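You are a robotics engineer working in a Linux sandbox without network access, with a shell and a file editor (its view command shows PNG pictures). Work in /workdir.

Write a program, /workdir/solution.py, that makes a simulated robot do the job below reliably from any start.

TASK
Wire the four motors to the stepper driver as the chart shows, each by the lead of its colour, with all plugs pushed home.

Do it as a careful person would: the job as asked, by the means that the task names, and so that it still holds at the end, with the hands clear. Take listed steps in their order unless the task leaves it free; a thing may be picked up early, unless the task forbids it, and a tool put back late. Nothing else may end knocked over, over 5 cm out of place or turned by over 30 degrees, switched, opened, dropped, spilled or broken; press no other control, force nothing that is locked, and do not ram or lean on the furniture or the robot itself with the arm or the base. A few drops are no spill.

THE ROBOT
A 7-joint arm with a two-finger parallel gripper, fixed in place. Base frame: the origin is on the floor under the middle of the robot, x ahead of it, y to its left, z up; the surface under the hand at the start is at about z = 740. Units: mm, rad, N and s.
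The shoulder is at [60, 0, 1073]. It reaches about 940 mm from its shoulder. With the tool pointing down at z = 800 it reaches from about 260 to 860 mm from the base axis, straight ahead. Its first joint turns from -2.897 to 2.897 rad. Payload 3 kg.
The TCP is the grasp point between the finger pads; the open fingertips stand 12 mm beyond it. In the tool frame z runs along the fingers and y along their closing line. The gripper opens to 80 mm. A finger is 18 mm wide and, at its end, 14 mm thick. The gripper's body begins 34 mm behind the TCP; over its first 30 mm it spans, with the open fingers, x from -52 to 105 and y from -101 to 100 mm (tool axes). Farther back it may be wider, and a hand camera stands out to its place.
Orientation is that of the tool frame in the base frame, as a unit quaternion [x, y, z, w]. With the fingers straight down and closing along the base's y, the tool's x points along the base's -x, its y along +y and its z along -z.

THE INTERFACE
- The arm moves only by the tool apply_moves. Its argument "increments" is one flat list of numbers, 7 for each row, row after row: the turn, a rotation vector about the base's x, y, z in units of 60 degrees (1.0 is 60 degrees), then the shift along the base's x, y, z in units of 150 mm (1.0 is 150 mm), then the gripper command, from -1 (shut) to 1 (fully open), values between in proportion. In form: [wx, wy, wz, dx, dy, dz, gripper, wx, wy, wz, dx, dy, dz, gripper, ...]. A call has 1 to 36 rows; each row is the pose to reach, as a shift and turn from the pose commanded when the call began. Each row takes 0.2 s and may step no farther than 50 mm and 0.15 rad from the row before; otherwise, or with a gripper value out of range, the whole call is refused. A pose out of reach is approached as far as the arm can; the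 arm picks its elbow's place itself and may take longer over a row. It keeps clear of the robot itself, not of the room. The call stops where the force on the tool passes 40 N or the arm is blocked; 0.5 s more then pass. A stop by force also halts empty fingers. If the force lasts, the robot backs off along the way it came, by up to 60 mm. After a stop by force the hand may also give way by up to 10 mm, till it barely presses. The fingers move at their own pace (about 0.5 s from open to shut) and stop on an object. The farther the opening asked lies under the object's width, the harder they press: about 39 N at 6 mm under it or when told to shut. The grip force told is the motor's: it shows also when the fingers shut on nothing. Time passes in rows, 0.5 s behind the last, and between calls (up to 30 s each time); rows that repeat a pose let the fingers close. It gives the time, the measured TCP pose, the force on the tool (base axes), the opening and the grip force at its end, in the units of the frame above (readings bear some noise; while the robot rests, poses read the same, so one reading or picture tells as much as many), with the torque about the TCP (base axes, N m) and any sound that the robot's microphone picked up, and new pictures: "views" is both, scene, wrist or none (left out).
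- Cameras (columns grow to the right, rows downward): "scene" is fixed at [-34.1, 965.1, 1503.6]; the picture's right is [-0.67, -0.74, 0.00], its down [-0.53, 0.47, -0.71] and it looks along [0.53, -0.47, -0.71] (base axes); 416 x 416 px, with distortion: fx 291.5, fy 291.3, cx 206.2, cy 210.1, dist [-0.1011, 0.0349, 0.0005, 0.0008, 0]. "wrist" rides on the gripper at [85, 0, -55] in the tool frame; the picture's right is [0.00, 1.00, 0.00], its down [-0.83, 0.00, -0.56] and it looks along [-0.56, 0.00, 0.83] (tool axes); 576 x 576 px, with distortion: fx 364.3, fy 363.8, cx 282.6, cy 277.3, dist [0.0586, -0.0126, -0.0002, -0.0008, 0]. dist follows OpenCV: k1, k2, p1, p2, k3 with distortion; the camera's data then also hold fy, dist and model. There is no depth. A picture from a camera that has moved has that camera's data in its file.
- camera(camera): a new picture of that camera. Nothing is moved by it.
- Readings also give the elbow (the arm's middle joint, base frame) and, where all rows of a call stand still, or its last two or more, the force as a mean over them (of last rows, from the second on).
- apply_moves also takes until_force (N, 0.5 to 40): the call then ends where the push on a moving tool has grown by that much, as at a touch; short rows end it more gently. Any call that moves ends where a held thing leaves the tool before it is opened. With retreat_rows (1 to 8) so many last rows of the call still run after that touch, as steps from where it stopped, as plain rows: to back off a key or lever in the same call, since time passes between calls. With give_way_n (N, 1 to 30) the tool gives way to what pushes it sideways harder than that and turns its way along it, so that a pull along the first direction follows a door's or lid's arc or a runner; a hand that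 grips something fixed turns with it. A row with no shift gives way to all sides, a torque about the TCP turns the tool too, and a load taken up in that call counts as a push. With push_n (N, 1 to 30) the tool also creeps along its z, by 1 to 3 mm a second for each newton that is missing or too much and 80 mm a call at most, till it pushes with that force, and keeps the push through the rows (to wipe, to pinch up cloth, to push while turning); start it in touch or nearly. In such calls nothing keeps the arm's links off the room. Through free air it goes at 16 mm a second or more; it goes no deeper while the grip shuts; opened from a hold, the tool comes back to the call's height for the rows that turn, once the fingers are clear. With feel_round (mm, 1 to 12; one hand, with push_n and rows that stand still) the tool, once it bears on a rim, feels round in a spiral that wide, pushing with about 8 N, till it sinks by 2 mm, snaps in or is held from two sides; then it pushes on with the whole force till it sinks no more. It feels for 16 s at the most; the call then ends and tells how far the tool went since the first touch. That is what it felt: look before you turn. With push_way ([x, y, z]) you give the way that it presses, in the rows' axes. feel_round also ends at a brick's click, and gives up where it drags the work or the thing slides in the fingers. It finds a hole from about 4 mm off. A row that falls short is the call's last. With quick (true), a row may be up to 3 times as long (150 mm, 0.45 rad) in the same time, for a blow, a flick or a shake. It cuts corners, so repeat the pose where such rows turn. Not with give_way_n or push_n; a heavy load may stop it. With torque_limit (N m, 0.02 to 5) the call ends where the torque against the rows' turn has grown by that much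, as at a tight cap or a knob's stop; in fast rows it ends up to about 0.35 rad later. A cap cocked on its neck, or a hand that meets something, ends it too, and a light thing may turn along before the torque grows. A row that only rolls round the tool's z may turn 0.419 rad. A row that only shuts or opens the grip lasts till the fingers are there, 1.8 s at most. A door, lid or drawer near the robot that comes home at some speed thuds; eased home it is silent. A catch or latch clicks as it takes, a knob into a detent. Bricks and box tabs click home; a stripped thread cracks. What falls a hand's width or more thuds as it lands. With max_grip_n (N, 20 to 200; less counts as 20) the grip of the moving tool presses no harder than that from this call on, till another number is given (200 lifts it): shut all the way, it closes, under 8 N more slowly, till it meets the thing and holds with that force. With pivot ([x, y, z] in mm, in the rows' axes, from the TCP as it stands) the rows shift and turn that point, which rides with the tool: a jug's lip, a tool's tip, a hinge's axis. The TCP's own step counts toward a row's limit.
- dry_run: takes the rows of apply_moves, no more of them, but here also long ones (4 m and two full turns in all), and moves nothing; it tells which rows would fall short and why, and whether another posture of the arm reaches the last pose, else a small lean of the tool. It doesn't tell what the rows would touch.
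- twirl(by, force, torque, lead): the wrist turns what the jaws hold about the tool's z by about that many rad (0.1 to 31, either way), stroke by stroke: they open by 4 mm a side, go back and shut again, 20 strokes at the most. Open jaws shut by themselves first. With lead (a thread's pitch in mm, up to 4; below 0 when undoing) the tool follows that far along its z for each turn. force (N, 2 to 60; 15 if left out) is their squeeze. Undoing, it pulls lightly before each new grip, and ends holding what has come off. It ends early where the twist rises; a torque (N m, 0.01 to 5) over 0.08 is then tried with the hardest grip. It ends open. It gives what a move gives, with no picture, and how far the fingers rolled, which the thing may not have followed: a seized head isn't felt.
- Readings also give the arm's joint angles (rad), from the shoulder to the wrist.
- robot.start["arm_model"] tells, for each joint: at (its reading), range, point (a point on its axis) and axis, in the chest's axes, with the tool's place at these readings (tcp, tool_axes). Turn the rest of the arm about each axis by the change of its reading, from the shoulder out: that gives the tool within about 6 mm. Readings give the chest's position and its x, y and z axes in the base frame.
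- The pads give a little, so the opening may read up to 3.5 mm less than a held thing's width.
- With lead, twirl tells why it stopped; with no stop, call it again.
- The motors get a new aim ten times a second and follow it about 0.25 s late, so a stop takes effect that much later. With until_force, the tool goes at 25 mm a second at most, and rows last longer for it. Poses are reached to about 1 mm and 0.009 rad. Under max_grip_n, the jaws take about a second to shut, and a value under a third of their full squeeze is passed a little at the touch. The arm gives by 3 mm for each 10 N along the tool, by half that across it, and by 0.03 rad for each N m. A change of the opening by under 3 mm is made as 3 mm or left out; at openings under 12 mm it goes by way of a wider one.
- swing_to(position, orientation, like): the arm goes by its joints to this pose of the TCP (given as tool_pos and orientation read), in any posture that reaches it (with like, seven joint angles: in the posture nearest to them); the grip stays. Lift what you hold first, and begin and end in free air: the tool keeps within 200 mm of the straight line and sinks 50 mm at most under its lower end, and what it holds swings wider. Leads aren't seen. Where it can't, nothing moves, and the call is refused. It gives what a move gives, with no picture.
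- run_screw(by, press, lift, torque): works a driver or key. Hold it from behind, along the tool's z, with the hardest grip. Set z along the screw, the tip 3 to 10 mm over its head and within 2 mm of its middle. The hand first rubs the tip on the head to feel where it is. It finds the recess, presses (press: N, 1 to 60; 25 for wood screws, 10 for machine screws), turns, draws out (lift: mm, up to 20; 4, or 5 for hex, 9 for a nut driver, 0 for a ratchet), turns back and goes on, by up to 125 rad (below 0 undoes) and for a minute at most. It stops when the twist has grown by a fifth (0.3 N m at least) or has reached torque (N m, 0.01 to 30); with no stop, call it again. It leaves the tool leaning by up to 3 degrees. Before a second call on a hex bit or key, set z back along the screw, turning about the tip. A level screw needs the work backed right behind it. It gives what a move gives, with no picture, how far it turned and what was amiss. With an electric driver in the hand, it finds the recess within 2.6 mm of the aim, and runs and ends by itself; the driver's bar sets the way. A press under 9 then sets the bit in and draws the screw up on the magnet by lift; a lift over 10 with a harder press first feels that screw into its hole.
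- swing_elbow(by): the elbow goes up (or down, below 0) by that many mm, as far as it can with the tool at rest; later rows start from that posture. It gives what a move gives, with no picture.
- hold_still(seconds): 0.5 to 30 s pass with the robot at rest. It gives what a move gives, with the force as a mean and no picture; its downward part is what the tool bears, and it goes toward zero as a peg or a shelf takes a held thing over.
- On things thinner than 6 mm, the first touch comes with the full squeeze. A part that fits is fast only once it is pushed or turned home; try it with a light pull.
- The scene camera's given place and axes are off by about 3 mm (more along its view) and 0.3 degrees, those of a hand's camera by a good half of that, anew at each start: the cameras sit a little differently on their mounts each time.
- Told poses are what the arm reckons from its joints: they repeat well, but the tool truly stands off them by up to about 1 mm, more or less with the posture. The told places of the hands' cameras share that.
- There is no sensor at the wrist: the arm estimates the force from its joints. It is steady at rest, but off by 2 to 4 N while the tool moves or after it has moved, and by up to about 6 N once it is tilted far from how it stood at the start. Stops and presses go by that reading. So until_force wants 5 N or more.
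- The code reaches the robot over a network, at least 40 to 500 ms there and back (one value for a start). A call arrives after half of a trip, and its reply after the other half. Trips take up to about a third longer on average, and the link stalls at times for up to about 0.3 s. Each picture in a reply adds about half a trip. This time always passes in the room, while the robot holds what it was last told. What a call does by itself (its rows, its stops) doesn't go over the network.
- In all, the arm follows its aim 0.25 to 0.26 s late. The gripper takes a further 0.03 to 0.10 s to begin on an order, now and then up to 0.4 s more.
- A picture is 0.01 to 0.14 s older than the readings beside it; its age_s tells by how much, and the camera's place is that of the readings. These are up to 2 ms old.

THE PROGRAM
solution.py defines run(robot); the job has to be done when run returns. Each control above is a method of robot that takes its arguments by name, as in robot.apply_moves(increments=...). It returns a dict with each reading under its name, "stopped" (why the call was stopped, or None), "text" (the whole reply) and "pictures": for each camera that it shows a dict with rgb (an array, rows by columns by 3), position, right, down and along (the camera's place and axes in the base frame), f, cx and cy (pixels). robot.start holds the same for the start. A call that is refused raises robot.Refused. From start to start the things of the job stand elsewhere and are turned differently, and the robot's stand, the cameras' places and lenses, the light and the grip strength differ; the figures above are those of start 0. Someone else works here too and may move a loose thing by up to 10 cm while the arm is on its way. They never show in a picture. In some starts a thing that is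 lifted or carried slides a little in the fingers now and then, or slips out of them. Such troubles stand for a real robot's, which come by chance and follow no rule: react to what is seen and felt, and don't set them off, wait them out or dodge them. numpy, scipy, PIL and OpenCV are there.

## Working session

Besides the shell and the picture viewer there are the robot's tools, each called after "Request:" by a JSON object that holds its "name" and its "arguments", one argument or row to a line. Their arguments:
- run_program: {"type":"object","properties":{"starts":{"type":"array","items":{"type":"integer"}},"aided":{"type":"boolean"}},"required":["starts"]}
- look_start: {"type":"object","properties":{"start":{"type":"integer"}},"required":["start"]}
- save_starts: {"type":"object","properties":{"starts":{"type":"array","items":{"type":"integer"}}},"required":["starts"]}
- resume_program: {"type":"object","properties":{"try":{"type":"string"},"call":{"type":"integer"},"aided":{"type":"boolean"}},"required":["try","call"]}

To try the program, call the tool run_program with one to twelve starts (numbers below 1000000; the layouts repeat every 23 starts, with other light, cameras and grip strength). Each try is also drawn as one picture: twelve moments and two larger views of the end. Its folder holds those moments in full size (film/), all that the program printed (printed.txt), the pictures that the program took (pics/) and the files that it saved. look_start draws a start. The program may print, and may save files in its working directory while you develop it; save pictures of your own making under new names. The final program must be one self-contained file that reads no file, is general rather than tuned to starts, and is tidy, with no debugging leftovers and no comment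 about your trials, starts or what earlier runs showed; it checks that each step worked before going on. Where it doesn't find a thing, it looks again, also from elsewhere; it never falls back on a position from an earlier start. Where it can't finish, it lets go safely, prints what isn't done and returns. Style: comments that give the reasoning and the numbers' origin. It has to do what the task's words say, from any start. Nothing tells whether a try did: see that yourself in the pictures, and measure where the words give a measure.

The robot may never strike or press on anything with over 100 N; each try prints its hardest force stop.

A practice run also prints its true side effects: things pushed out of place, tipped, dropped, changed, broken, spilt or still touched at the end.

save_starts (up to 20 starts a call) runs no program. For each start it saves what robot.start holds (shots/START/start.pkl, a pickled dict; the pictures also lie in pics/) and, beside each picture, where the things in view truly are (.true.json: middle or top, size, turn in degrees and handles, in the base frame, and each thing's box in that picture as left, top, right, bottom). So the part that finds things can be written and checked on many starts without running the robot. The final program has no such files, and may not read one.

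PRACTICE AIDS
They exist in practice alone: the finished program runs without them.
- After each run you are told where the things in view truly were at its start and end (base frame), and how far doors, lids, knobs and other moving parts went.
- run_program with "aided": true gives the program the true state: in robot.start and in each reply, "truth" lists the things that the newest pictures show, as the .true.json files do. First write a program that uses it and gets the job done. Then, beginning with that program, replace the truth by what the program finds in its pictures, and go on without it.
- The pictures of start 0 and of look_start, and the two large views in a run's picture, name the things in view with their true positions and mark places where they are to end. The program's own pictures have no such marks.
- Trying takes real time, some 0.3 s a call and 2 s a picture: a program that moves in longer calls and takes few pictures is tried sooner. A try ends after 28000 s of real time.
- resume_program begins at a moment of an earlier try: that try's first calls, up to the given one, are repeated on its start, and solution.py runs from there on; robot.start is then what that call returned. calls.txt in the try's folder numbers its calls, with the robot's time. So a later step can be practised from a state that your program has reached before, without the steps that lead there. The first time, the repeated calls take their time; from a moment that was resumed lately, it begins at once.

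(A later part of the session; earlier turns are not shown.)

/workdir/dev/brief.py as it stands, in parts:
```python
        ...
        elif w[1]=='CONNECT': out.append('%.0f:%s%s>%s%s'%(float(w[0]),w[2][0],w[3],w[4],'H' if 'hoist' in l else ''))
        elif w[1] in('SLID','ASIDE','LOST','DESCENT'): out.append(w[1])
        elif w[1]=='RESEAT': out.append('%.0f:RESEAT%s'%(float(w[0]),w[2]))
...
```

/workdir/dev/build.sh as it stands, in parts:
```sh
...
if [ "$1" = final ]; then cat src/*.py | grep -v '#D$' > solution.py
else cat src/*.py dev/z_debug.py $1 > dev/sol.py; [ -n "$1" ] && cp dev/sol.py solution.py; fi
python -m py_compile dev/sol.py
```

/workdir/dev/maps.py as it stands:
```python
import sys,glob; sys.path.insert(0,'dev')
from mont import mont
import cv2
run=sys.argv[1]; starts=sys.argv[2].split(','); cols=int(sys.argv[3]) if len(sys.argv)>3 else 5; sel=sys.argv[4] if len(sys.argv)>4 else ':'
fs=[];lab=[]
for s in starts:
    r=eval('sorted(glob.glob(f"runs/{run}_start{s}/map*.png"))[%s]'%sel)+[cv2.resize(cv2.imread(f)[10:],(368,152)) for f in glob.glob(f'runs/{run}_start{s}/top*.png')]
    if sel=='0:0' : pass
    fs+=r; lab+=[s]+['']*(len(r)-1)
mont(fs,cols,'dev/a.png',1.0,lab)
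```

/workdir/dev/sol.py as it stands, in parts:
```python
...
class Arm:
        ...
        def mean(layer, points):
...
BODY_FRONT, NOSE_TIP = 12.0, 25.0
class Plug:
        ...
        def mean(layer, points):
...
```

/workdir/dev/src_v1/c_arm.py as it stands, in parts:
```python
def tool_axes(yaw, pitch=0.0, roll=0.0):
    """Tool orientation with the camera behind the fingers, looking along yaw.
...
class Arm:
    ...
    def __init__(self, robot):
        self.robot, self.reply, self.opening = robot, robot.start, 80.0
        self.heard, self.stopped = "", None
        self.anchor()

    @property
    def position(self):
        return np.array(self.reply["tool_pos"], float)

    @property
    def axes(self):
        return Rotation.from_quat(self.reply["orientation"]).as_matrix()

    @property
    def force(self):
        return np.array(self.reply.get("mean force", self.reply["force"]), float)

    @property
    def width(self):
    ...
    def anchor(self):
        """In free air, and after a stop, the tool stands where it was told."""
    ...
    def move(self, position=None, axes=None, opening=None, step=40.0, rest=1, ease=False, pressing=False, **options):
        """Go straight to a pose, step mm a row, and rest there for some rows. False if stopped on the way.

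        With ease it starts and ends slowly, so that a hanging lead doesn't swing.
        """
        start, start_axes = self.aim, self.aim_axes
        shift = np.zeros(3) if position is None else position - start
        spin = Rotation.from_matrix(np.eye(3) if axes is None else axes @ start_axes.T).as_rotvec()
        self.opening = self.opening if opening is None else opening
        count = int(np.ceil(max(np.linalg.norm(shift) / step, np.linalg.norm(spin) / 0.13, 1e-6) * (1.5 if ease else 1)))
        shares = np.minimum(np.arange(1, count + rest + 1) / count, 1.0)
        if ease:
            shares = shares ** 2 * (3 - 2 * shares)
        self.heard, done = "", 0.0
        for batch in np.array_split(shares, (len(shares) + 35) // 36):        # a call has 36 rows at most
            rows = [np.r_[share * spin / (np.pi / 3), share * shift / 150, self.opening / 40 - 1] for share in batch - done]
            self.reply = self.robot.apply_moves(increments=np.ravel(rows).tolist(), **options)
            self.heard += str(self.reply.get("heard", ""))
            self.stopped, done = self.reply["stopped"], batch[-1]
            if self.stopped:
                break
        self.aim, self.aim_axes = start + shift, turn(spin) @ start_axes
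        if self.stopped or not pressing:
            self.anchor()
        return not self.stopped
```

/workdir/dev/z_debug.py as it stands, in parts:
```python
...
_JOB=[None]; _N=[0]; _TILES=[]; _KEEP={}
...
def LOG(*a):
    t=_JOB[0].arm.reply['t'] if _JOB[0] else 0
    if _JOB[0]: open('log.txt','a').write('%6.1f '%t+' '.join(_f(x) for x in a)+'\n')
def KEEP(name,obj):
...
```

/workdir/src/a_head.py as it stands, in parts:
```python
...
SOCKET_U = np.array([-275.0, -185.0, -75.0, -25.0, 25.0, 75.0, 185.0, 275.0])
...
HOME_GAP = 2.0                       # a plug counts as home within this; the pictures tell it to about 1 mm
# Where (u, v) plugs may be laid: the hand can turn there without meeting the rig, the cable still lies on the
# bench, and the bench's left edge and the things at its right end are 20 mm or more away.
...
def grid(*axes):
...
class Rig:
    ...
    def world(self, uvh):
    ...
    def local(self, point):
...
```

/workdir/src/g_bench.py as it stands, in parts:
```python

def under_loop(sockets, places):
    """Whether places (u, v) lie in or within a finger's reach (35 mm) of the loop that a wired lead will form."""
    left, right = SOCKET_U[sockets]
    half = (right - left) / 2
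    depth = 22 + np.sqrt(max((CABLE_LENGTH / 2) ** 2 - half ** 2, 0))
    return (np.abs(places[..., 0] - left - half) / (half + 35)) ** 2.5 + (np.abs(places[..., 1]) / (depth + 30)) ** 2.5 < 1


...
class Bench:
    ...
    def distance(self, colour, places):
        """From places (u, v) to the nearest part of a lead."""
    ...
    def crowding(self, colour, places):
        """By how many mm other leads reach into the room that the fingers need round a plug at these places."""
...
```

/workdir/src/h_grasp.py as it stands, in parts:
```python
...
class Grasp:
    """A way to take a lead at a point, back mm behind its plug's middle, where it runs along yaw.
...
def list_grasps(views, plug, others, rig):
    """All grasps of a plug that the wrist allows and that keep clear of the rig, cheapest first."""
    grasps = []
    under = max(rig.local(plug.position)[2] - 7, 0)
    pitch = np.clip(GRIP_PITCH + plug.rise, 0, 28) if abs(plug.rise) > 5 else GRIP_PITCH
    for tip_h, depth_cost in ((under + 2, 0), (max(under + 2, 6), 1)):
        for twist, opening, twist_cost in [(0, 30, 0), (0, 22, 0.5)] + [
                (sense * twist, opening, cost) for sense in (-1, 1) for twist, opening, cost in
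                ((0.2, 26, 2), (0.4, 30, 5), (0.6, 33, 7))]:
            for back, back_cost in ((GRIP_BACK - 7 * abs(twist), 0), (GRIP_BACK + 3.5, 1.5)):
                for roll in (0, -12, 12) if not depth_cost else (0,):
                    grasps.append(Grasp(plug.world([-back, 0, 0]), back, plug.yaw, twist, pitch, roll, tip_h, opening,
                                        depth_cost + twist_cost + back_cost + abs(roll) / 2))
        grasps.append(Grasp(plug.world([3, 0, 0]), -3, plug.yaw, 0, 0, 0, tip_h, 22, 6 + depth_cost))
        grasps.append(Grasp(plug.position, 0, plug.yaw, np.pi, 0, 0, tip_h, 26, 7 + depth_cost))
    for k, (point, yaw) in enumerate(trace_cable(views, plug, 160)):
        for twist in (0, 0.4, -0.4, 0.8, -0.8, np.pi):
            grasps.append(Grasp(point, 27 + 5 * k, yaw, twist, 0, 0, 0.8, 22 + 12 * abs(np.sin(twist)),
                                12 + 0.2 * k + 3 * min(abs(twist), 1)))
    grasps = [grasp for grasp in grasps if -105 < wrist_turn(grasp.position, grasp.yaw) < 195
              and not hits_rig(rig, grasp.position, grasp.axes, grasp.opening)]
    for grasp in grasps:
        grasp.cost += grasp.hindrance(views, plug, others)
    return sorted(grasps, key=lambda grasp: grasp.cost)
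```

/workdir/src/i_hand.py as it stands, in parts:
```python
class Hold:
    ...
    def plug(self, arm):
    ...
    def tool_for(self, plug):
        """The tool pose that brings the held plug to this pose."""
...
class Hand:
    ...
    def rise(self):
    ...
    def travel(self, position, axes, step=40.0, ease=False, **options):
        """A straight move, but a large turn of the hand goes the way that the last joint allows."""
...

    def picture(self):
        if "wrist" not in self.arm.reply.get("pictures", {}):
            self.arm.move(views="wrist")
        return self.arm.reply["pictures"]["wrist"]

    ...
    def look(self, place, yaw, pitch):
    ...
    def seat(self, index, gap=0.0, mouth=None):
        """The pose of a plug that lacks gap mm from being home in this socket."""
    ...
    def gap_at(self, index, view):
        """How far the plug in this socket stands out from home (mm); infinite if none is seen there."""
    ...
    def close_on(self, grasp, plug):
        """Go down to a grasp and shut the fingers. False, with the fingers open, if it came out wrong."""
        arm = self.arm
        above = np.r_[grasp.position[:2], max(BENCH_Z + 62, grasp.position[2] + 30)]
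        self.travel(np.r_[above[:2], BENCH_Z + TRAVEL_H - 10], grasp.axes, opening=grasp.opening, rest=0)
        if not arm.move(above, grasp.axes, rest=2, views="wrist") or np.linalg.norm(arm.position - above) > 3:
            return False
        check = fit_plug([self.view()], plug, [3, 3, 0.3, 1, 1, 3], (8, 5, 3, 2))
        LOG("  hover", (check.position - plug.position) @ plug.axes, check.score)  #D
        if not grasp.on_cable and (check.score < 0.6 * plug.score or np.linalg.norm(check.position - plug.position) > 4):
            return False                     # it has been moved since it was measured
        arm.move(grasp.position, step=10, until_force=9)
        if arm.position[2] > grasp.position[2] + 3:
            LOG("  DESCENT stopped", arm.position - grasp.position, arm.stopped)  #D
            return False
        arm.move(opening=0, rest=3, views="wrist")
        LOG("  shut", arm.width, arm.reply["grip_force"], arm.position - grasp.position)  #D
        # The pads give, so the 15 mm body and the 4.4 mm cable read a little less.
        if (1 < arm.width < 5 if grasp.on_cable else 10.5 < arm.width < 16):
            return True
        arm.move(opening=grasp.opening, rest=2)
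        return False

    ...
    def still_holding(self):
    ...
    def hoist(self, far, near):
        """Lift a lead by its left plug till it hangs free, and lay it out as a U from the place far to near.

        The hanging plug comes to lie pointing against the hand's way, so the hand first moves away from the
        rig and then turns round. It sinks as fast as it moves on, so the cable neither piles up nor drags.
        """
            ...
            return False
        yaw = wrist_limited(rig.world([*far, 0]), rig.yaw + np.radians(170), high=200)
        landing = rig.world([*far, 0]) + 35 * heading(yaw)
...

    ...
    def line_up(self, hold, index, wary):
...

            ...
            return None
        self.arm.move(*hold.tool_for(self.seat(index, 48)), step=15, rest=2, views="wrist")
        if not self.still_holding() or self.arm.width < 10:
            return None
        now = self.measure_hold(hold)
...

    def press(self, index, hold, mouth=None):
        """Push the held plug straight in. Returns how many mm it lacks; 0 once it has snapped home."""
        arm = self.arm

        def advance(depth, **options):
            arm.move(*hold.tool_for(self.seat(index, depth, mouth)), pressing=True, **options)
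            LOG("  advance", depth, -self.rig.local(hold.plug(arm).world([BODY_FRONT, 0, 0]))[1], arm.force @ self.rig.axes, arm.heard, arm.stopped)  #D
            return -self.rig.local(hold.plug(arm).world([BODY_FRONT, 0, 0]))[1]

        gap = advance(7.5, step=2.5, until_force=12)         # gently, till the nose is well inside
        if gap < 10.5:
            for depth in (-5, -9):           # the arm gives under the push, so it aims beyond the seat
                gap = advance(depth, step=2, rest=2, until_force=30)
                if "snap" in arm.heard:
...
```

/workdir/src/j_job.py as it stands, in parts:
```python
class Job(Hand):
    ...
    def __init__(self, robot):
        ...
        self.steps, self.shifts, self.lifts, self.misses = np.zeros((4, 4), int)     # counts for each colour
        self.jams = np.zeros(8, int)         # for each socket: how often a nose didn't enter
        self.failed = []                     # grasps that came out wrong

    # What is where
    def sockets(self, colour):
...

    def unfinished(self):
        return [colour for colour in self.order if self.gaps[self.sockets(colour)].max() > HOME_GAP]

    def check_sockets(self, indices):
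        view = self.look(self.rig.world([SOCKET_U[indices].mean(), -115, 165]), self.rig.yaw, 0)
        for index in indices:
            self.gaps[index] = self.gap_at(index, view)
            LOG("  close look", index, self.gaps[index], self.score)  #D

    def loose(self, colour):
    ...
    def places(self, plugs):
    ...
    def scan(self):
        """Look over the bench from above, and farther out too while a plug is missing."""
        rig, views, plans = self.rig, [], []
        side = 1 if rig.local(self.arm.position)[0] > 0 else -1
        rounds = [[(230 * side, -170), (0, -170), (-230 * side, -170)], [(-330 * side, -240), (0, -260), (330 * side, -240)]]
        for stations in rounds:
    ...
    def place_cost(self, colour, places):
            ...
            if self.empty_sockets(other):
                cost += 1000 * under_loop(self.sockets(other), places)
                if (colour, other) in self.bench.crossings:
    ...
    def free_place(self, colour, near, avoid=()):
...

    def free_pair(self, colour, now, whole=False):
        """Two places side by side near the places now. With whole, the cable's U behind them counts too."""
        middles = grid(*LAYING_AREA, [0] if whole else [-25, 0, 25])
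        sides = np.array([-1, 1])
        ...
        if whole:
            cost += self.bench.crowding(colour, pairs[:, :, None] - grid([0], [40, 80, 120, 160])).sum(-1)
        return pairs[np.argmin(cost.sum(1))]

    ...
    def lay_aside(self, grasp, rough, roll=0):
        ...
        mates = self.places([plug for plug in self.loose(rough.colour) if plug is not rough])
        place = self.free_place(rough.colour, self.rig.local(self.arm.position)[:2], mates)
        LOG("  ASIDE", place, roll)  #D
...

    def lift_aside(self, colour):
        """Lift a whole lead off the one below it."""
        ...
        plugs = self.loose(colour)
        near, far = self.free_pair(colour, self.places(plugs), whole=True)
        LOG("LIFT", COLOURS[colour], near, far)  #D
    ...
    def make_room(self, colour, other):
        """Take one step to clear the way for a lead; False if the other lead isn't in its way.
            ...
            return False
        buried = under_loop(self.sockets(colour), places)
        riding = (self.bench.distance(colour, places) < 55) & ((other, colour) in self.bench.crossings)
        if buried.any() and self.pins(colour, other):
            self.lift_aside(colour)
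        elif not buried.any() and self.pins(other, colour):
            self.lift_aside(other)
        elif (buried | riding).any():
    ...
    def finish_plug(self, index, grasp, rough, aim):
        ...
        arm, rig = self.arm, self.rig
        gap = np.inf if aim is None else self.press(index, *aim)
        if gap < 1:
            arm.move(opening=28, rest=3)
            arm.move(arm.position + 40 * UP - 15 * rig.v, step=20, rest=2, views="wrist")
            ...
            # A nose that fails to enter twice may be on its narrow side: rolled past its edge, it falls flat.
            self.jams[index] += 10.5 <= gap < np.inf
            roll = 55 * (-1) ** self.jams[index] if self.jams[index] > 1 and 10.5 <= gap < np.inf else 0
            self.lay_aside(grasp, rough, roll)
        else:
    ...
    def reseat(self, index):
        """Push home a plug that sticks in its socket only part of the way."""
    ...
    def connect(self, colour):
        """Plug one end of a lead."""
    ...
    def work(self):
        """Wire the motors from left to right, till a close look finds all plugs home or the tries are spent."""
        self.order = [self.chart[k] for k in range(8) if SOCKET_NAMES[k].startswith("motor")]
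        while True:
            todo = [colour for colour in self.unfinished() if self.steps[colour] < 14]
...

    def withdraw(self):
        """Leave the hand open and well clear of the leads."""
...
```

```bash
cd /workdir; python dev/brief.py 012 1,3,8,10,11,12,18,20,21 900 | cut -c1-700; grep -E "PARK|scan" runs/012_start18/log.txt | head -30 | cut -c1-260
```

```text
1 32:Py0 64:Py1 96:r0>0 137:r0>3 177:Pb1 208:Pb0 239:g0>1 278:g0>2 316:b0>4 356:b0>6 396:y0>5H 455:y0>7
3 30:Py0 64:Py1 98:r0>0 138:r0>3 SLID ASIDE 175:r0>3 215:g0>1 252:g0>2 (5.00) ASIDE 286:g0>2 (6.00) ASIDE 317:g0>2 356:b0>4 393:b0>6 432:y0>5H 491:y0>7
8 32:Py0 65:Py1 98:r0>0 139:r0>3 178:g0>1 218:g0>2 (6.00) ASIDE 249:g0>2 286:b0>4 325:b0>6 seat!-1.48 366:y0>5H 426:y0>7
10 30:Py0 63:Py1 96:Py1 128:r0>0 167:r0>3 206:Pb1 235:Pb0 264:g0>1 302:g0>2 (6.00) ASIDE 333:g0>2 371:b0>4 408:b0>6 447:y0>5H c0=inf 729:y0>7 c2=inf c1=inf c0=inf c1=inf c0=inf c1=inf c0=inf c1=inf c0=inf c1=inf c0=inf
11 31:LIFTg 84:Py0 99:Py1 116:Py0 m0.30 130:Py0 147:Py0 m0.35 160:Py0 177:Py0 m0.26 190:Py0 (4.50) 206:r0>0 ASIDE 244:r0>0 ASIDE 283:r0>0 ASIDE 322:r0>0 ASIDE 361:r0>0 ASIDE 401:r0>0 ASIDE 440:r0>0 ASIDE 479:r0>0 ASIDE 518:r0>0 ASIDE 558:r0>0 LOST LOST 582:r0>0 ASIDE 621:r0>0 ASIDE 661:r0>0 ASIDE 700:r0>0 ASIDE 739:g0>1H 802:g0>2 839:b0>4 877:b0>6
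12 32:Py0 68:LIFTr 127:LIFTr 186:LIFTr 244:Py1 276:Py1 308:r0>0 352:Py0 (8.50) 388:Py1 421:r0>3 463:g0>1 505:g0>2 546:b0>4 588:b0>6 631:y1>5 (5.42) 675:y0>7 (7.98) 697:y0>7 (9.50) c3=inf c0=inf 751:r0>0 799:r0>3
18 34:Py0 71:Py1 107:Py1 143:Py1 179:Py1 214:Py1 249:r0>0 293:r0>3 334:Pb1 367:Pb0 (5.38) 402:g0>1 447:Pb1 (14.8) 488:g0>2 (6.00) ASIDE 522:g0>2 jam8.21 565:b0>4 607:b0>6 651:y0>5H seat!-1.41 c0=inf c1=inf 726:Pg0 m0.29 755:Pg0 m0.44 781:Pg0 m0.26 808:Pg0 m0.26 837:Pg0 m0.29 868:Pg0 (12.8) 899:Pg0
20 34:Py0 70:Py1 107:Py1 142:r0>0 187:r0>3 229:g0>1 (6.00) ASIDE 264:g0>1 SLID ASIDE 304:g0>1 326:g1>2 368:g0>1 396:g0>1 417:g0>1 460:b0>4 501:b0>6 544:y0>5H 609:y0>7
21 34:Py0 70:Py1 105:Py1 140:r0>0 184:Py1 217:r0>3 (5.00) ASIDE 252:r0>3 294:g0>1 337:g0>2 380:b0>4 422:b0>6 SLID ASIDE 465:b0>6 SLID ASIDE 505:b0>6 547:y0>5H 612:y0>7
  33.5 scan 3 [inf inf inf inf inf inf inf inf] [g>b b>g y>r] [[r -147 -57 -18] [r -77 -83 -23] [g 104 -60 24] [g 189 -61 24] [b 179 -121 -18] [b 241 -145 -18] [y -280 -149 36] [y -217 -110 29]]
  33.5 PARK yellow 0 [[-336 -160] [-274 -160]]
  70.7 scan 3 [inf inf inf inf inf inf inf inf] [g>b b>g] [[r -148 -58 -18] [r -77 -83 -23] [g 104 -60 24] [g 189 -60 24] [b 178 -121 -18] [b 240 -145 -12] [y -336 -158 12] [y -220 -112 0]]
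  70.7 PARK yellow 1 [[-336 -160] [-274 -160]]
 107.1 scan 3 [inf inf inf inf inf inf inf inf] [g>b b>g] [[r -147 -58 -18] [r -80 -83 -18] [g 105 -62 24] [g 189 -61 24] [b 179 -121 -18] [b 241 -145 -18] [y -337 -157 12] [y -272 -160 6]]
 107.1 PARK yellow 1 [[-336 -160] [-274 -160]]
 142.9 scan 3 [inf inf inf inf inf inf inf inf] [g>b b>g] [[r -147 -57 -18] [r -81 -83 -18] [g 105 -61 24] [g 189 -60 24] [b 179 -121 -18] [b 240 -145 -12] [y -339 -158 12] [y -273 -160 6]]
 142.9 PARK yellow 1 [[-336 -160] [-274 -160]]
 178.6 scan 3 [inf inf inf inf inf inf inf inf] [g>b b>g] [[r -147 -57 -18] [r -77 -83 -23] [g 104 -61 24] [g 189 -60 24] [b 179 -120 -18] [b 240 -146 -12] [y -336 -157 6] [y -272 -160 6]]
 178.6 PARK yellow 1 [[-336 -160] [-274 -160]]
 213.9 scan 3 [inf inf inf inf inf inf inf inf] [g>b b>g] [[r -148 -58 -18] [r -77 -82 -23] [g 104 -60 24] [g 189 -61 24] [b 179 -121 -18] [b 240 -145 -12] [y -337 -157 6] [y -273 -160 6]]
 213.9 PARK yellow 1 [[-336 -160] [-274 -160]]
 248.6 scan 3 [inf inf inf inf inf inf inf inf] [g>b b>g] [[r -148 -58 -18] [r -80 -83 -18] [g 105 -62 24] [g 189 -61 24] [b 179 -120 -18] [b 241 -145 -18] [y -338 -158 6] [y -275 -159 6]]
 292.8 scan 3 [0.55 inf inf inf inf inf inf inf] [g>b b>g] [[r -79 -82 -36] [g 105 -61 24] [g 189 -62 24] [b 178 -121 -18] [b 240 -146 -12] [y -338 -158 6] [y -274 -161 6]]
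 334.3 scan 3 [0.75 inf inf 0.47 inf inf inf inf] [g>b b>g] [[g 104 -60 24] [g 189 -61 24] [b 179 -121 -18] [b 239 -147 -12] [y -337 -159 6] [y -275 -160 6]]
 334.3 PARK blue 1 [[284 -85.0] [346 -135]]
 367.3 scan 3 [0.69 inf inf 0.41 inf inf inf inf] [g>b b>g] [[g 142 -107 42] [g 203 -71 42] [b 182 -119 6] [b 347 -131 -23] [y -337 -158 6] [y -275 -159 6]]
 367.3 PARK blue 0 [[304 -85.0] [366 -135]]
 402.2 scan 3 [0.99 inf inf -0.34 inf inf inf inf] [g>b b>g] [[g 144 -105 42] [g 203 -71 42] [b 305 -84 -18] [b 348 -128 -23] [y -338 -157 6] [y -275 -159 6]]
 447.0 scan 3 [1.04 0.35 inf 0.51 inf inf inf inf] [g>b b>g g>r b>r] [[g 151 -56 -60] [b 86 -133 -78] [b 96 -115 -90] [y -337 -158 6] [y -274 -160 6]]
 447.0 PARK blue 1 [[124 -170] [186 -170]]
 488.1 scan 3 [0.55 0.44 inf 0.47 inf inf inf inf] [g>r g>b] [[g 118 -62 -54] [b 48 -93 6] [b 197 -127 -18] [y -338 -157 6] [y -274 -160 6]]
 522.1 scan 3 [0.59 0.02 inf -0.19 inf inf inf inf] [g>r g>b] [[g 117 -87 -54] [b 45 -92 12] [b 197 -128 -18] [y -338 -158 6] [y -274 -160 6]]
 564.8 scan 3 [1.06 0.75 0.23 0.23 inf inf inf inf] [g>r] [[b 48 -94 6] [b 198 -126 -18] [y -338 -158 6] [y -274 -161 6]]
 606.7 scan 3 [0.49 0.32 0.85 0.34 0.39 inf inf inf] [g>r] [[b 199 -122 -47] [y -337 -158 6] [y -274 -161 6]]
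 650.7 scan 3 [0.37 0.37 0.65 0.28 0.31 inf 0.43 inf] [g>r] [[y -338 -157 6] [y -274 -160 6]]
 726.1 scan 6 [inf inf -1.81 -1.76 -1.77 -1.39 -0.62 inf] [g>r y>b] [[g -85 -14 0] [y 308 -84 -47]]
 726.1 PARK green 0 [[5.00 -160]]
 755.4 scan 6 [inf inf inf -1.37 -1.02 -0.97 -0.58 inf] [g>r y>b] [[g -86 -18 0] [y 308 -84 -47]]
 755.4 PARK green 0 [[5.00 -160]]
```

```bash
cd /workdir; python dev/maps.py 012 11,12,18 4 0:11
```

```text
(no output)
```

View /workdir/dev/a.png

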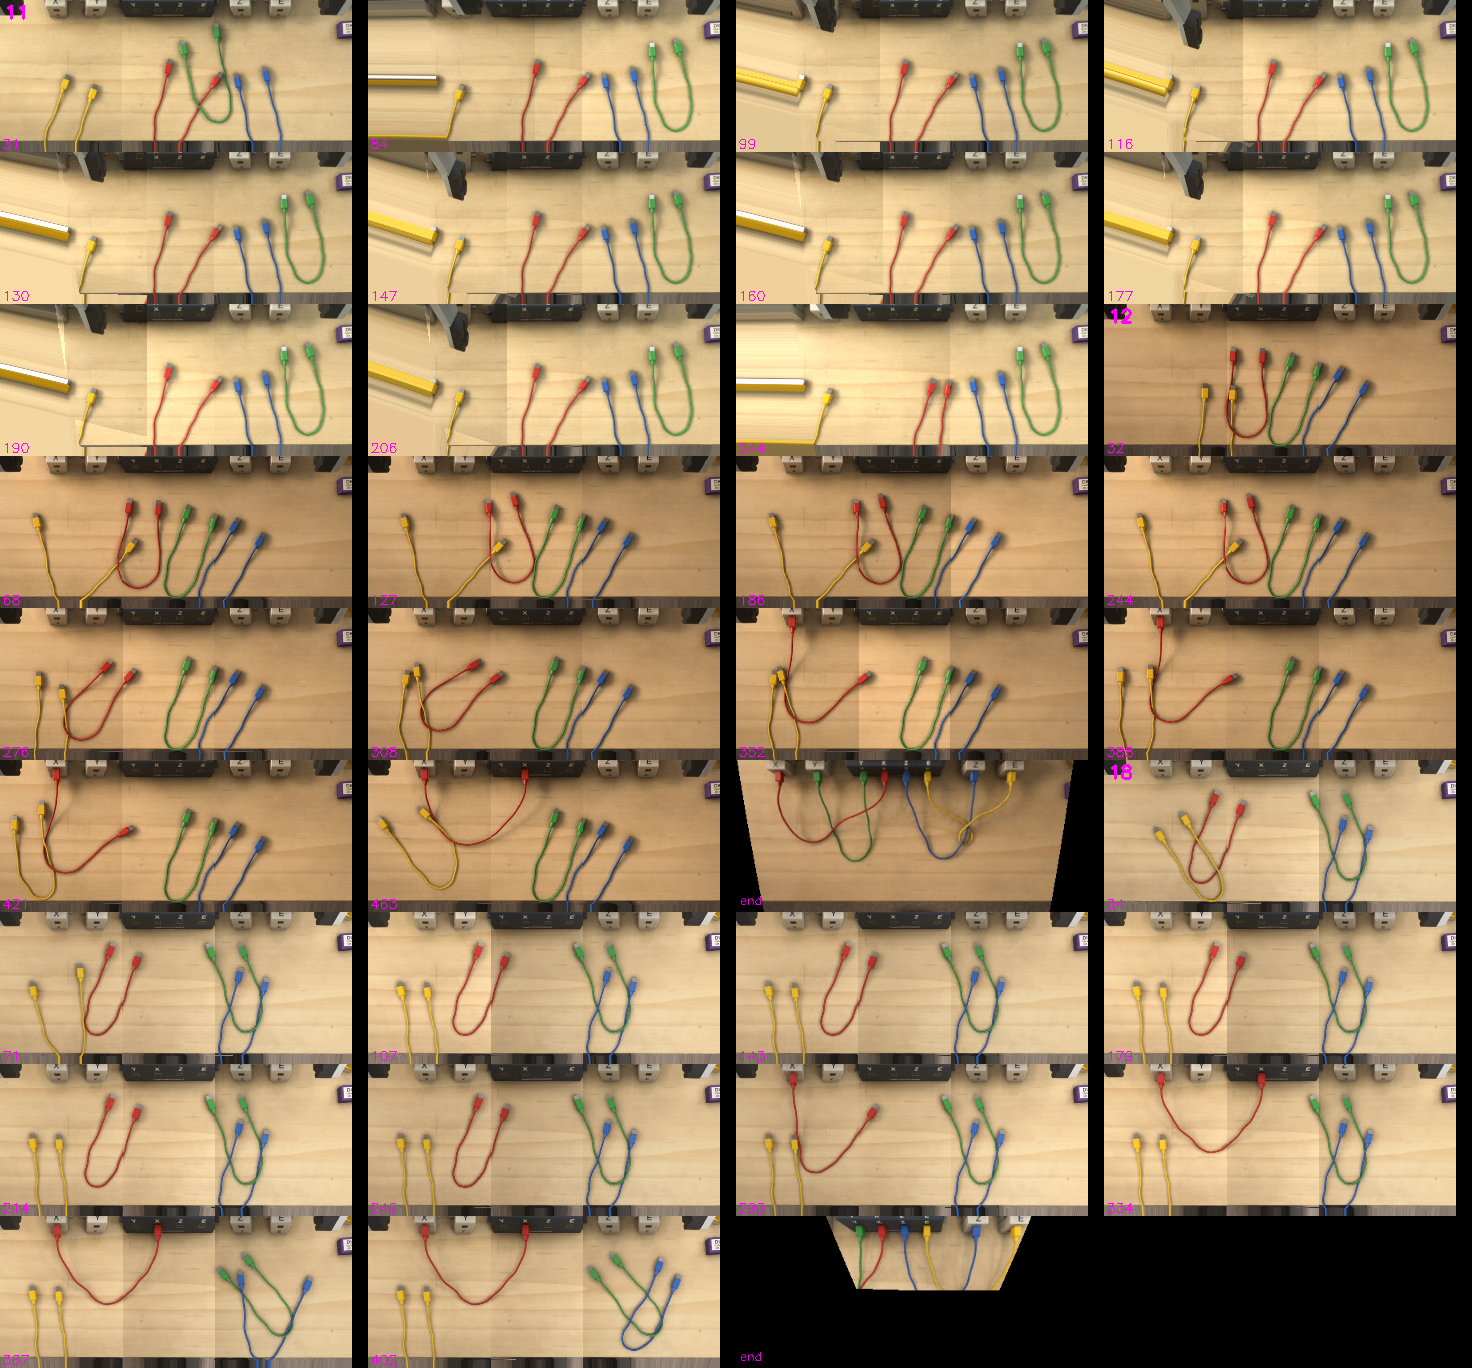

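```bash
cd /workdir; for f in runs/01[012]*/log.txt; do grep -B1 "seated" $f | grep advance | grep -v snap | sed "s|^|$f |"; done | head -20; echo; grep -h "advance" runs/01[012]*/log.txt | grep -c snap; grep -h -A2 "advance 7.50" runs/01[012]*/log.txt | grep -A2 "advance 7.50.*force" | cut -c1-150 | head -30; head -5 runs/012_start1/calls.txt | cut -c1-300
```

```text
99
 548.3   advance 7.50 8.21 [1.55 -1.42 1.80]  stopped in row 5: the force on the tool changed by as much as was asked; the commanded pose now lies on 
 550.9   advance -5 -2.62 [1.62 -5.86 1.98] snap None
 555.6   seated 2 0.31 1.00
--
 360.7   advance 7.50 9.72 [-2.26 0.15 -2.70]  stopped in row 5: the force on the tool changed by as much as was asked; the commanded pose now lies on
 363.4   advance -5 -1.56 [-0.76 -8.89 2.20] snap None
 367.8   seated 6 0.04 1.00
1 6.3 s apply_moves
2 9.1 s apply_moves
3 12.3 s apply_moves
4 14.4 s apply_moves
5 16.2 s apply_moves
```

```bash
cd /workdir; grep -h "advance -" runs/01[012]*/log.txt | awk '{print $3,$4,$6}' | sort -k2 -n | awk 'NR%12==1' | tr '\n' ';'; echo; grep -h "advance -" runs/01[012]*/log.txt | grep -v snap | cut -c1-170 | head -20; nproc; df -h /workdir | tail -1; du -sh runs
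```

```text
-9 -4.70 -25.4;-5 -2.52 -10.8;-5 -1.89 -13.2;-5 -1.61 -12.3;-5 -1.52 -13.5;-5 -1.25 -11.7;-5 -1.10 -15.2;-5 -0.80 -15.2;-5 -0.26 -15.1;
 337.8   advance -5 -0.02 [5.16 -22.0 3.17]  None
 468.5   advance -5 0.86 [-6.59 -20.4 0.48]  None
 531.1   advance -5 0.17 [0.43 -17.0 -0.21]  None
 352.6   advance -5 -1.25 [-1.08 -11.7 -0.88]  None
2
/dev/vda        252G  3.7G   78G   5% /
2.2G	runs
```

```bash
cd /workdir; cp -r src dev/src_v2; python - <<'E'
import re
def sub(f,a,b,n=1):
    s=open(f).read(); assert s.count(a)>=1,(f,a); assert n==0 or s.count(a)==n,(f,a,s.count(a)); open(f,'w').write(s.replace(a,b))
# arm
f='src/c_arm.py'
sub(f,'''        """Go straight to a pose, step mm a row, and rest there for some rows. False if stopped on the way.
''','''        """Go straight to a pose, step mm a row, and rest there for some rows. False if it stopped or fell short.
''')
sub(f,'''            self.anchor()
        return not self.stopped
''','''            self.anchor()
        if not self.stopped and np.linalg.norm(self.aim - start - shift) > 5: LOG("  SHORT", self.aim - start - shift, self.reply["joint angles"])  #D
        return not self.stopped and np.linalg.norm(self.aim - start - shift) < 8

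    def swing(self, position, axes, like):
        """Go to a pose by the joints, in the posture nearest to like."""
        orientation = Rotation.from_matrix(axes).as_quat().tolist()
        try:
            self.reply = self.robot.swing_to(position=position.tolist(), orientation=orientation, like=like)
        except self.robot.Refused:
            LOG("  REFUSED swing")  #D
            self.reply = self.robot.swing_elbow(by=200)
        self.stopped = self.reply["stopped"]
        self.anchor()
''')
f='src/i_hand.py'
sub(f,'''    def picture(self):
''','''    def unwind(self):
        """High moves can flip the shoulder against its stop, and the rig's left end is then out of reach."""
        first, _, third = self.arm.reply["joint angles"][:3]
        LOG("  joints", self.arm.reply["joint angles"])  #D
        if abs(first) > 2.4 or abs(third) > 0.9:
            position, axes = self.rig.world([0, -130, 260]), tool_axes(self.rig.yaw, -22)
            bearing = np.arctan2(position[1], position[0])
            self.rise()
            self.travel(position, axes, opening=80)
            self.arm.swing(position, axes, [bearing, 0.3, 0, 1.8, 0, 0.7, bearing - self.rig.yaw])     # elbow up, in line
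            LOG("  UNWOUND", self.arm.reply["joint angles"])  #D

    def picture(self):
''')
sub(f,"check.score < 0.6 * plug.score","check.score < 0.4 * plug.score")
sub(f,"np.radians(170), high=200)","np.radians(170), high=190)")
sub(f,'''        self.arm.move(*hold.tool_for(self.seat(index, 48)), step=15, rest=2, views="wrist")
        if not self.still_holding() or self.arm.width < 10:
''','''        arrived = self.arm.move(*hold.tool_for(self.seat(index, 48)), step=15, rest=2, views="wrist")
        self.still_holding()  #D
        if not arrived or self.arm.width < 10:
''')
s=open(f).read(); k=s.index('    def press(')
s=s[:k]+'''    def press(self, index, hold, mouth=None):
        """Push the held plug straight in: how many mm it lacks by the hand's place, and whether it snapped."""
        arm = self.arm
        # Gently till the nose is well inside; then beyond the seat, since the arm and the pads give under the push.
        for depth, step, rest, force in ((7.5, 2.5, 1, 12), (-5, 2, 2, 30), (-9, 2, 2, 30)):
            arm.move(*hold.tool_for(self.seat(index, depth, mouth)), step=step, rest=rest, pressing=True, until_force=force)
            gap, snapped = -self.rig.local(hold.plug(arm).world([BODY_FRONT, 0, 0]))[1], "snap" in arm.heard
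            LOG("  advance", depth, gap, arm.force @ self.rig.axes, arm.heard, arm.stopped)  #D
            if snapped or gap > RIM_GAP or arm.stopped and depth < 0:
                break
        arm.move(arm.position, arm.axes)     # take the push off
        return gap, snapped
'''
open(f,'w').write(s)
f='src/a_head.py'
sub(f,'''# Where (u, v) plugs may''','''RIM_GAP = 10.5                       # the nose is 13 mm long: a plug that stops farther out is on the socket's rim
# Where (u, v) plugs may''')
f='src/g_bench.py'
sub(f,'''def under_loop(sockets, places):
    """Whether places (u, v) lie in or within a finger's reach (35 mm) of the loop that a wired lead will form."""''','''def under_loop(sockets, places, margin):
    """Whether places (u, v) lie in, or within a margin of, the loop that a wired lead will form."""''')
sub(f,'''(half + 35)) ** 2.5 + (np.abs(places[..., 1]) / (depth + 30)) ** 2.5 < 1''','''(half + margin)) ** 2.5 + (places[..., 1] ** 2 / (depth + margin) ** 2) ** 1.25 < 1''')
sub(f,'''    return (np.abs(places[..., 0] - left - half) / (half + margin)) ** 2.5 + (places[..., 1] ** 2 / (depth + margin) ** 2) ** 1.25 < 1''','''    return (np.abs((places - [left + half, 0]) / [half + margin, depth + margin]) ** 2.5).sum(-1) < 1''')
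f='src/h_grasp.py'
sub(f,'''                    grasps.append(Grasp(plug.world([-back, 0, 0]), back, plug.yaw, twist, pitch, roll, tip_h, opening,
                                        depth_cost + twist_cost + back_cost + abs(roll) / 2))''','''                    # Rolled jaws shut higher up on the plug, the more so the wider they were.
                    grasps.append(Grasp(plug.world([-back, 0, 0]), back, plug.yaw, twist, pitch, roll, tip_h - abs(roll) / 10,
                                        opening, depth_cost + twist_cost + back_cost + abs(roll) * opening / 45))''')
f='src/j_job.py'
sub(f,'''        self.jams = np.zeros(8, int)         # for each socket: how often a nose didn't enter
''','''        self.jams = np.zeros(8, int)         # for each socket: how often a nose didn't enter
        self.silent = np.zeros(8, int)       # and how often its plug went in without a snap
''')
sub(f,'''        return [colour for colour in self.order if self.gaps[self.sockets(colour)].max() > HOME_GAP]

    def check_sockets(self, indices):
        view = self.look(self.rig.world([SOCKET_U[indices].mean(), -115, 165]), self.rig.yaw, 0)
        for index in indices:
            self.gaps[index] = self.gap_at(index, view)
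            LOG("  close look", index, self.gaps[index], self.score)  #D
''','''        """The colours that still need work and have tries left, in the order of the work."""
        return [colour for colour in self.order
                if self.steps[colour] < 14 and not all(self.home(k) for k in self.sockets(colour))]

    def check_sockets(self, indices):
        """Measure neighbouring plugs from close by. One that seems not to be home gets a second look."""
        view = self.look(self.rig.world([SOCKET_U[indices].mean(), -115, 165]), self.rig.yaw, 0)
        for index in indices:
            self.gaps[index] = self.gap_at(index, view)
            LOG("  close look", index, self.gaps[index], self.score)  #D
            if self.gaps[index] > HOME_GAP:
                above = self.look(self.rig.world([SOCKET_U[index], -80, 190]), self.rig.yaw, -8)
                self.gaps[index] = min(self.gaps[index], self.gap_at(index, above))
                LOG("  close again", index, self.gaps[index], self.score)  #D
''')
sub(f,'''    def unfinished(self):
''','''    def home(self, index):
        """The catch takes in the last 2 mm, so a plug that hasn't snapped is pushed twice more to be sure."""
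        return self.gaps[index] <= HOME_GAP and self.silent[index] not in (1, 2)

    def unfinished(self):
''')
sub(f,'''        rig, views, plans = self.rig, [], []
        side''','''        rig, views, plans = self.rig, [], []
        self.unwind()
        side''')
sub(f,"cost += 1000 * under_loop(self.sockets(other), places)","cost += 1000 * under_loop(self.sockets(other), places, 42)")
sub(f,"buried = under_loop(self.sockets(colour), places)","buried = under_loop(self.sockets(colour), places, 30)         # what a finger needs")
sub(f,'''    def free_pair(self, colour, now, whole=False):
        """Two places side by side near the places now. With whole, the cable's U behind them counts too."""
''','''    def free_pair(self, colour, now, lower=None):
        """Two places side by side near the places now. For a whole lead that is lifted off a lower one, the
        cable's U behind them counts too."""
        whole = lower is not None
''')
sub(f,'''            cost += self.bench.crowding(colour, pairs[:, :, None] - grid([0], [40, 80, 120, 160])).sum(-1)
''','''            cable = pairs[:, :, None] - grid([0], np.arange(0, 181, 20))
            cost += 0.3 * self.bench.crowding(colour, cable).sum(-1) + 1000 * (self.bench.distance(lower, cable).min(-1) < 25)
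''')
sub(f,"self.free_place(rough.colour, self.rig.local(self.arm.position)[:2], mates)","self.free_place(rough.colour, [self.rig.local(self.arm.position)[0], -135], mates)")
sub(f,"def lift_aside(self, colour):","def lift_aside(self, colour, lower):")
sub(f,"self.free_pair(colour, self.places(plugs), whole=True)","self.free_pair(colour, self.places(plugs), lower)")
sub(f,"self.lift_aside(colour)","self.lift_aside(colour, other)")
sub(f,"self.lift_aside(other)","self.lift_aside(other, colour)")
sub(f,'''        gap = np.inf if aim is None else self.press(index, *aim)
        if gap < 1:
''','''        gap, snapped = (np.inf, False) if aim is None else self.press(index, *aim)
        if snapped or gap < 1:
            self.silent[index] = 0 if snapped else self.silent[index] + 1
''')
sub(f,'''            self.jams[index] += 10.5 <= gap < np.inf
            roll = 55 * (-1) ** self.jams[index] if self.jams[index] > 1 and 10.5 <= gap < np.inf else 0
''','''            jammed = RIM_GAP < gap < np.inf
            self.jams[index] += jammed
            roll = 55 * (-1) ** self.jams[index] if jammed and self.jams[index] > 1 else 0
''')
s=open(f).read(); a=s.index('        while True:'); b=s.index('    def withdraw')
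s=s[:a]+'''        for _ in range(45):                  # about four times what the job takes without trouble
            if not self.unfinished():
                self.unwind()
                for first in range(0, 8, 2):
                    self.check_sockets([7 - first, 6 - first])
                if not self.unfinished():
                    return
            self.scan()
            todo = self.unfinished()
            if not todo or any(self.make_room(todo[0], other) for other in todo[1:]):
                continue
            self.steps[todo[0]] += 1
            partly = [k for k in self.sockets(todo[0]) if np.isfinite(self.gaps[k]) and not self.home(k)]
            if partly:
                self.reseat(partly[0])
            else:
                self.connect(todo[0])

'''+s[b:]
open(f,'w').write(s)
sub('dev/z_debug.py','''    if _JOB[0]: open('log.txt','a')''','''    if t>1300: raise RuntimeError('watchdog')
    if _JOB[0]: open('log.txt','a')''')
sub('dev/brief.py',"elif w[1] in('SLID','ASIDE','LOST','DESCENT')","elif w[1] in('SLID','ASIDE','LOST','DESCENT','SHORT','UNWOUND','REFUSED')")
E
sh dev/build.sh dev/r_none.py; grep -n "def scan" -A24 src/j_job.py | tail -12
```

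```text
69-                for index, u in enumerate(SOCKET_U):
70-                    gap = self.gap_at(index, min(views, key=lambda view: abs(rig.local(view.position)[0] - u)))
71-                    far.append(gap)  #D
72-                    if min(gap, self.gaps[index]) < np.inf and max(gap, self.gaps[index]) > HOME_GAP:
73-                        self.check_sockets([index])          # not as it was left
74-            if all(len(self.loose(colour)) == len(self.empty_sockets(colour)) for colour in self.unfinished()[:1]):
75-                break
76-        LOG("scan", len(views), far, ["rgby"[a] + ">" + "rgby"[b] for a, b in self.bench.crossings], [("rgby"[c], *np.round(self.places([p])[0]).astype(int), int(np.degrees(wrap(p.yaw - rig.yaw)))) for c in range(4) for p in self.loose(c)])  #D
77-        MAP(self)  #D
78-
79-    # Where a plug may be laid
80-
```

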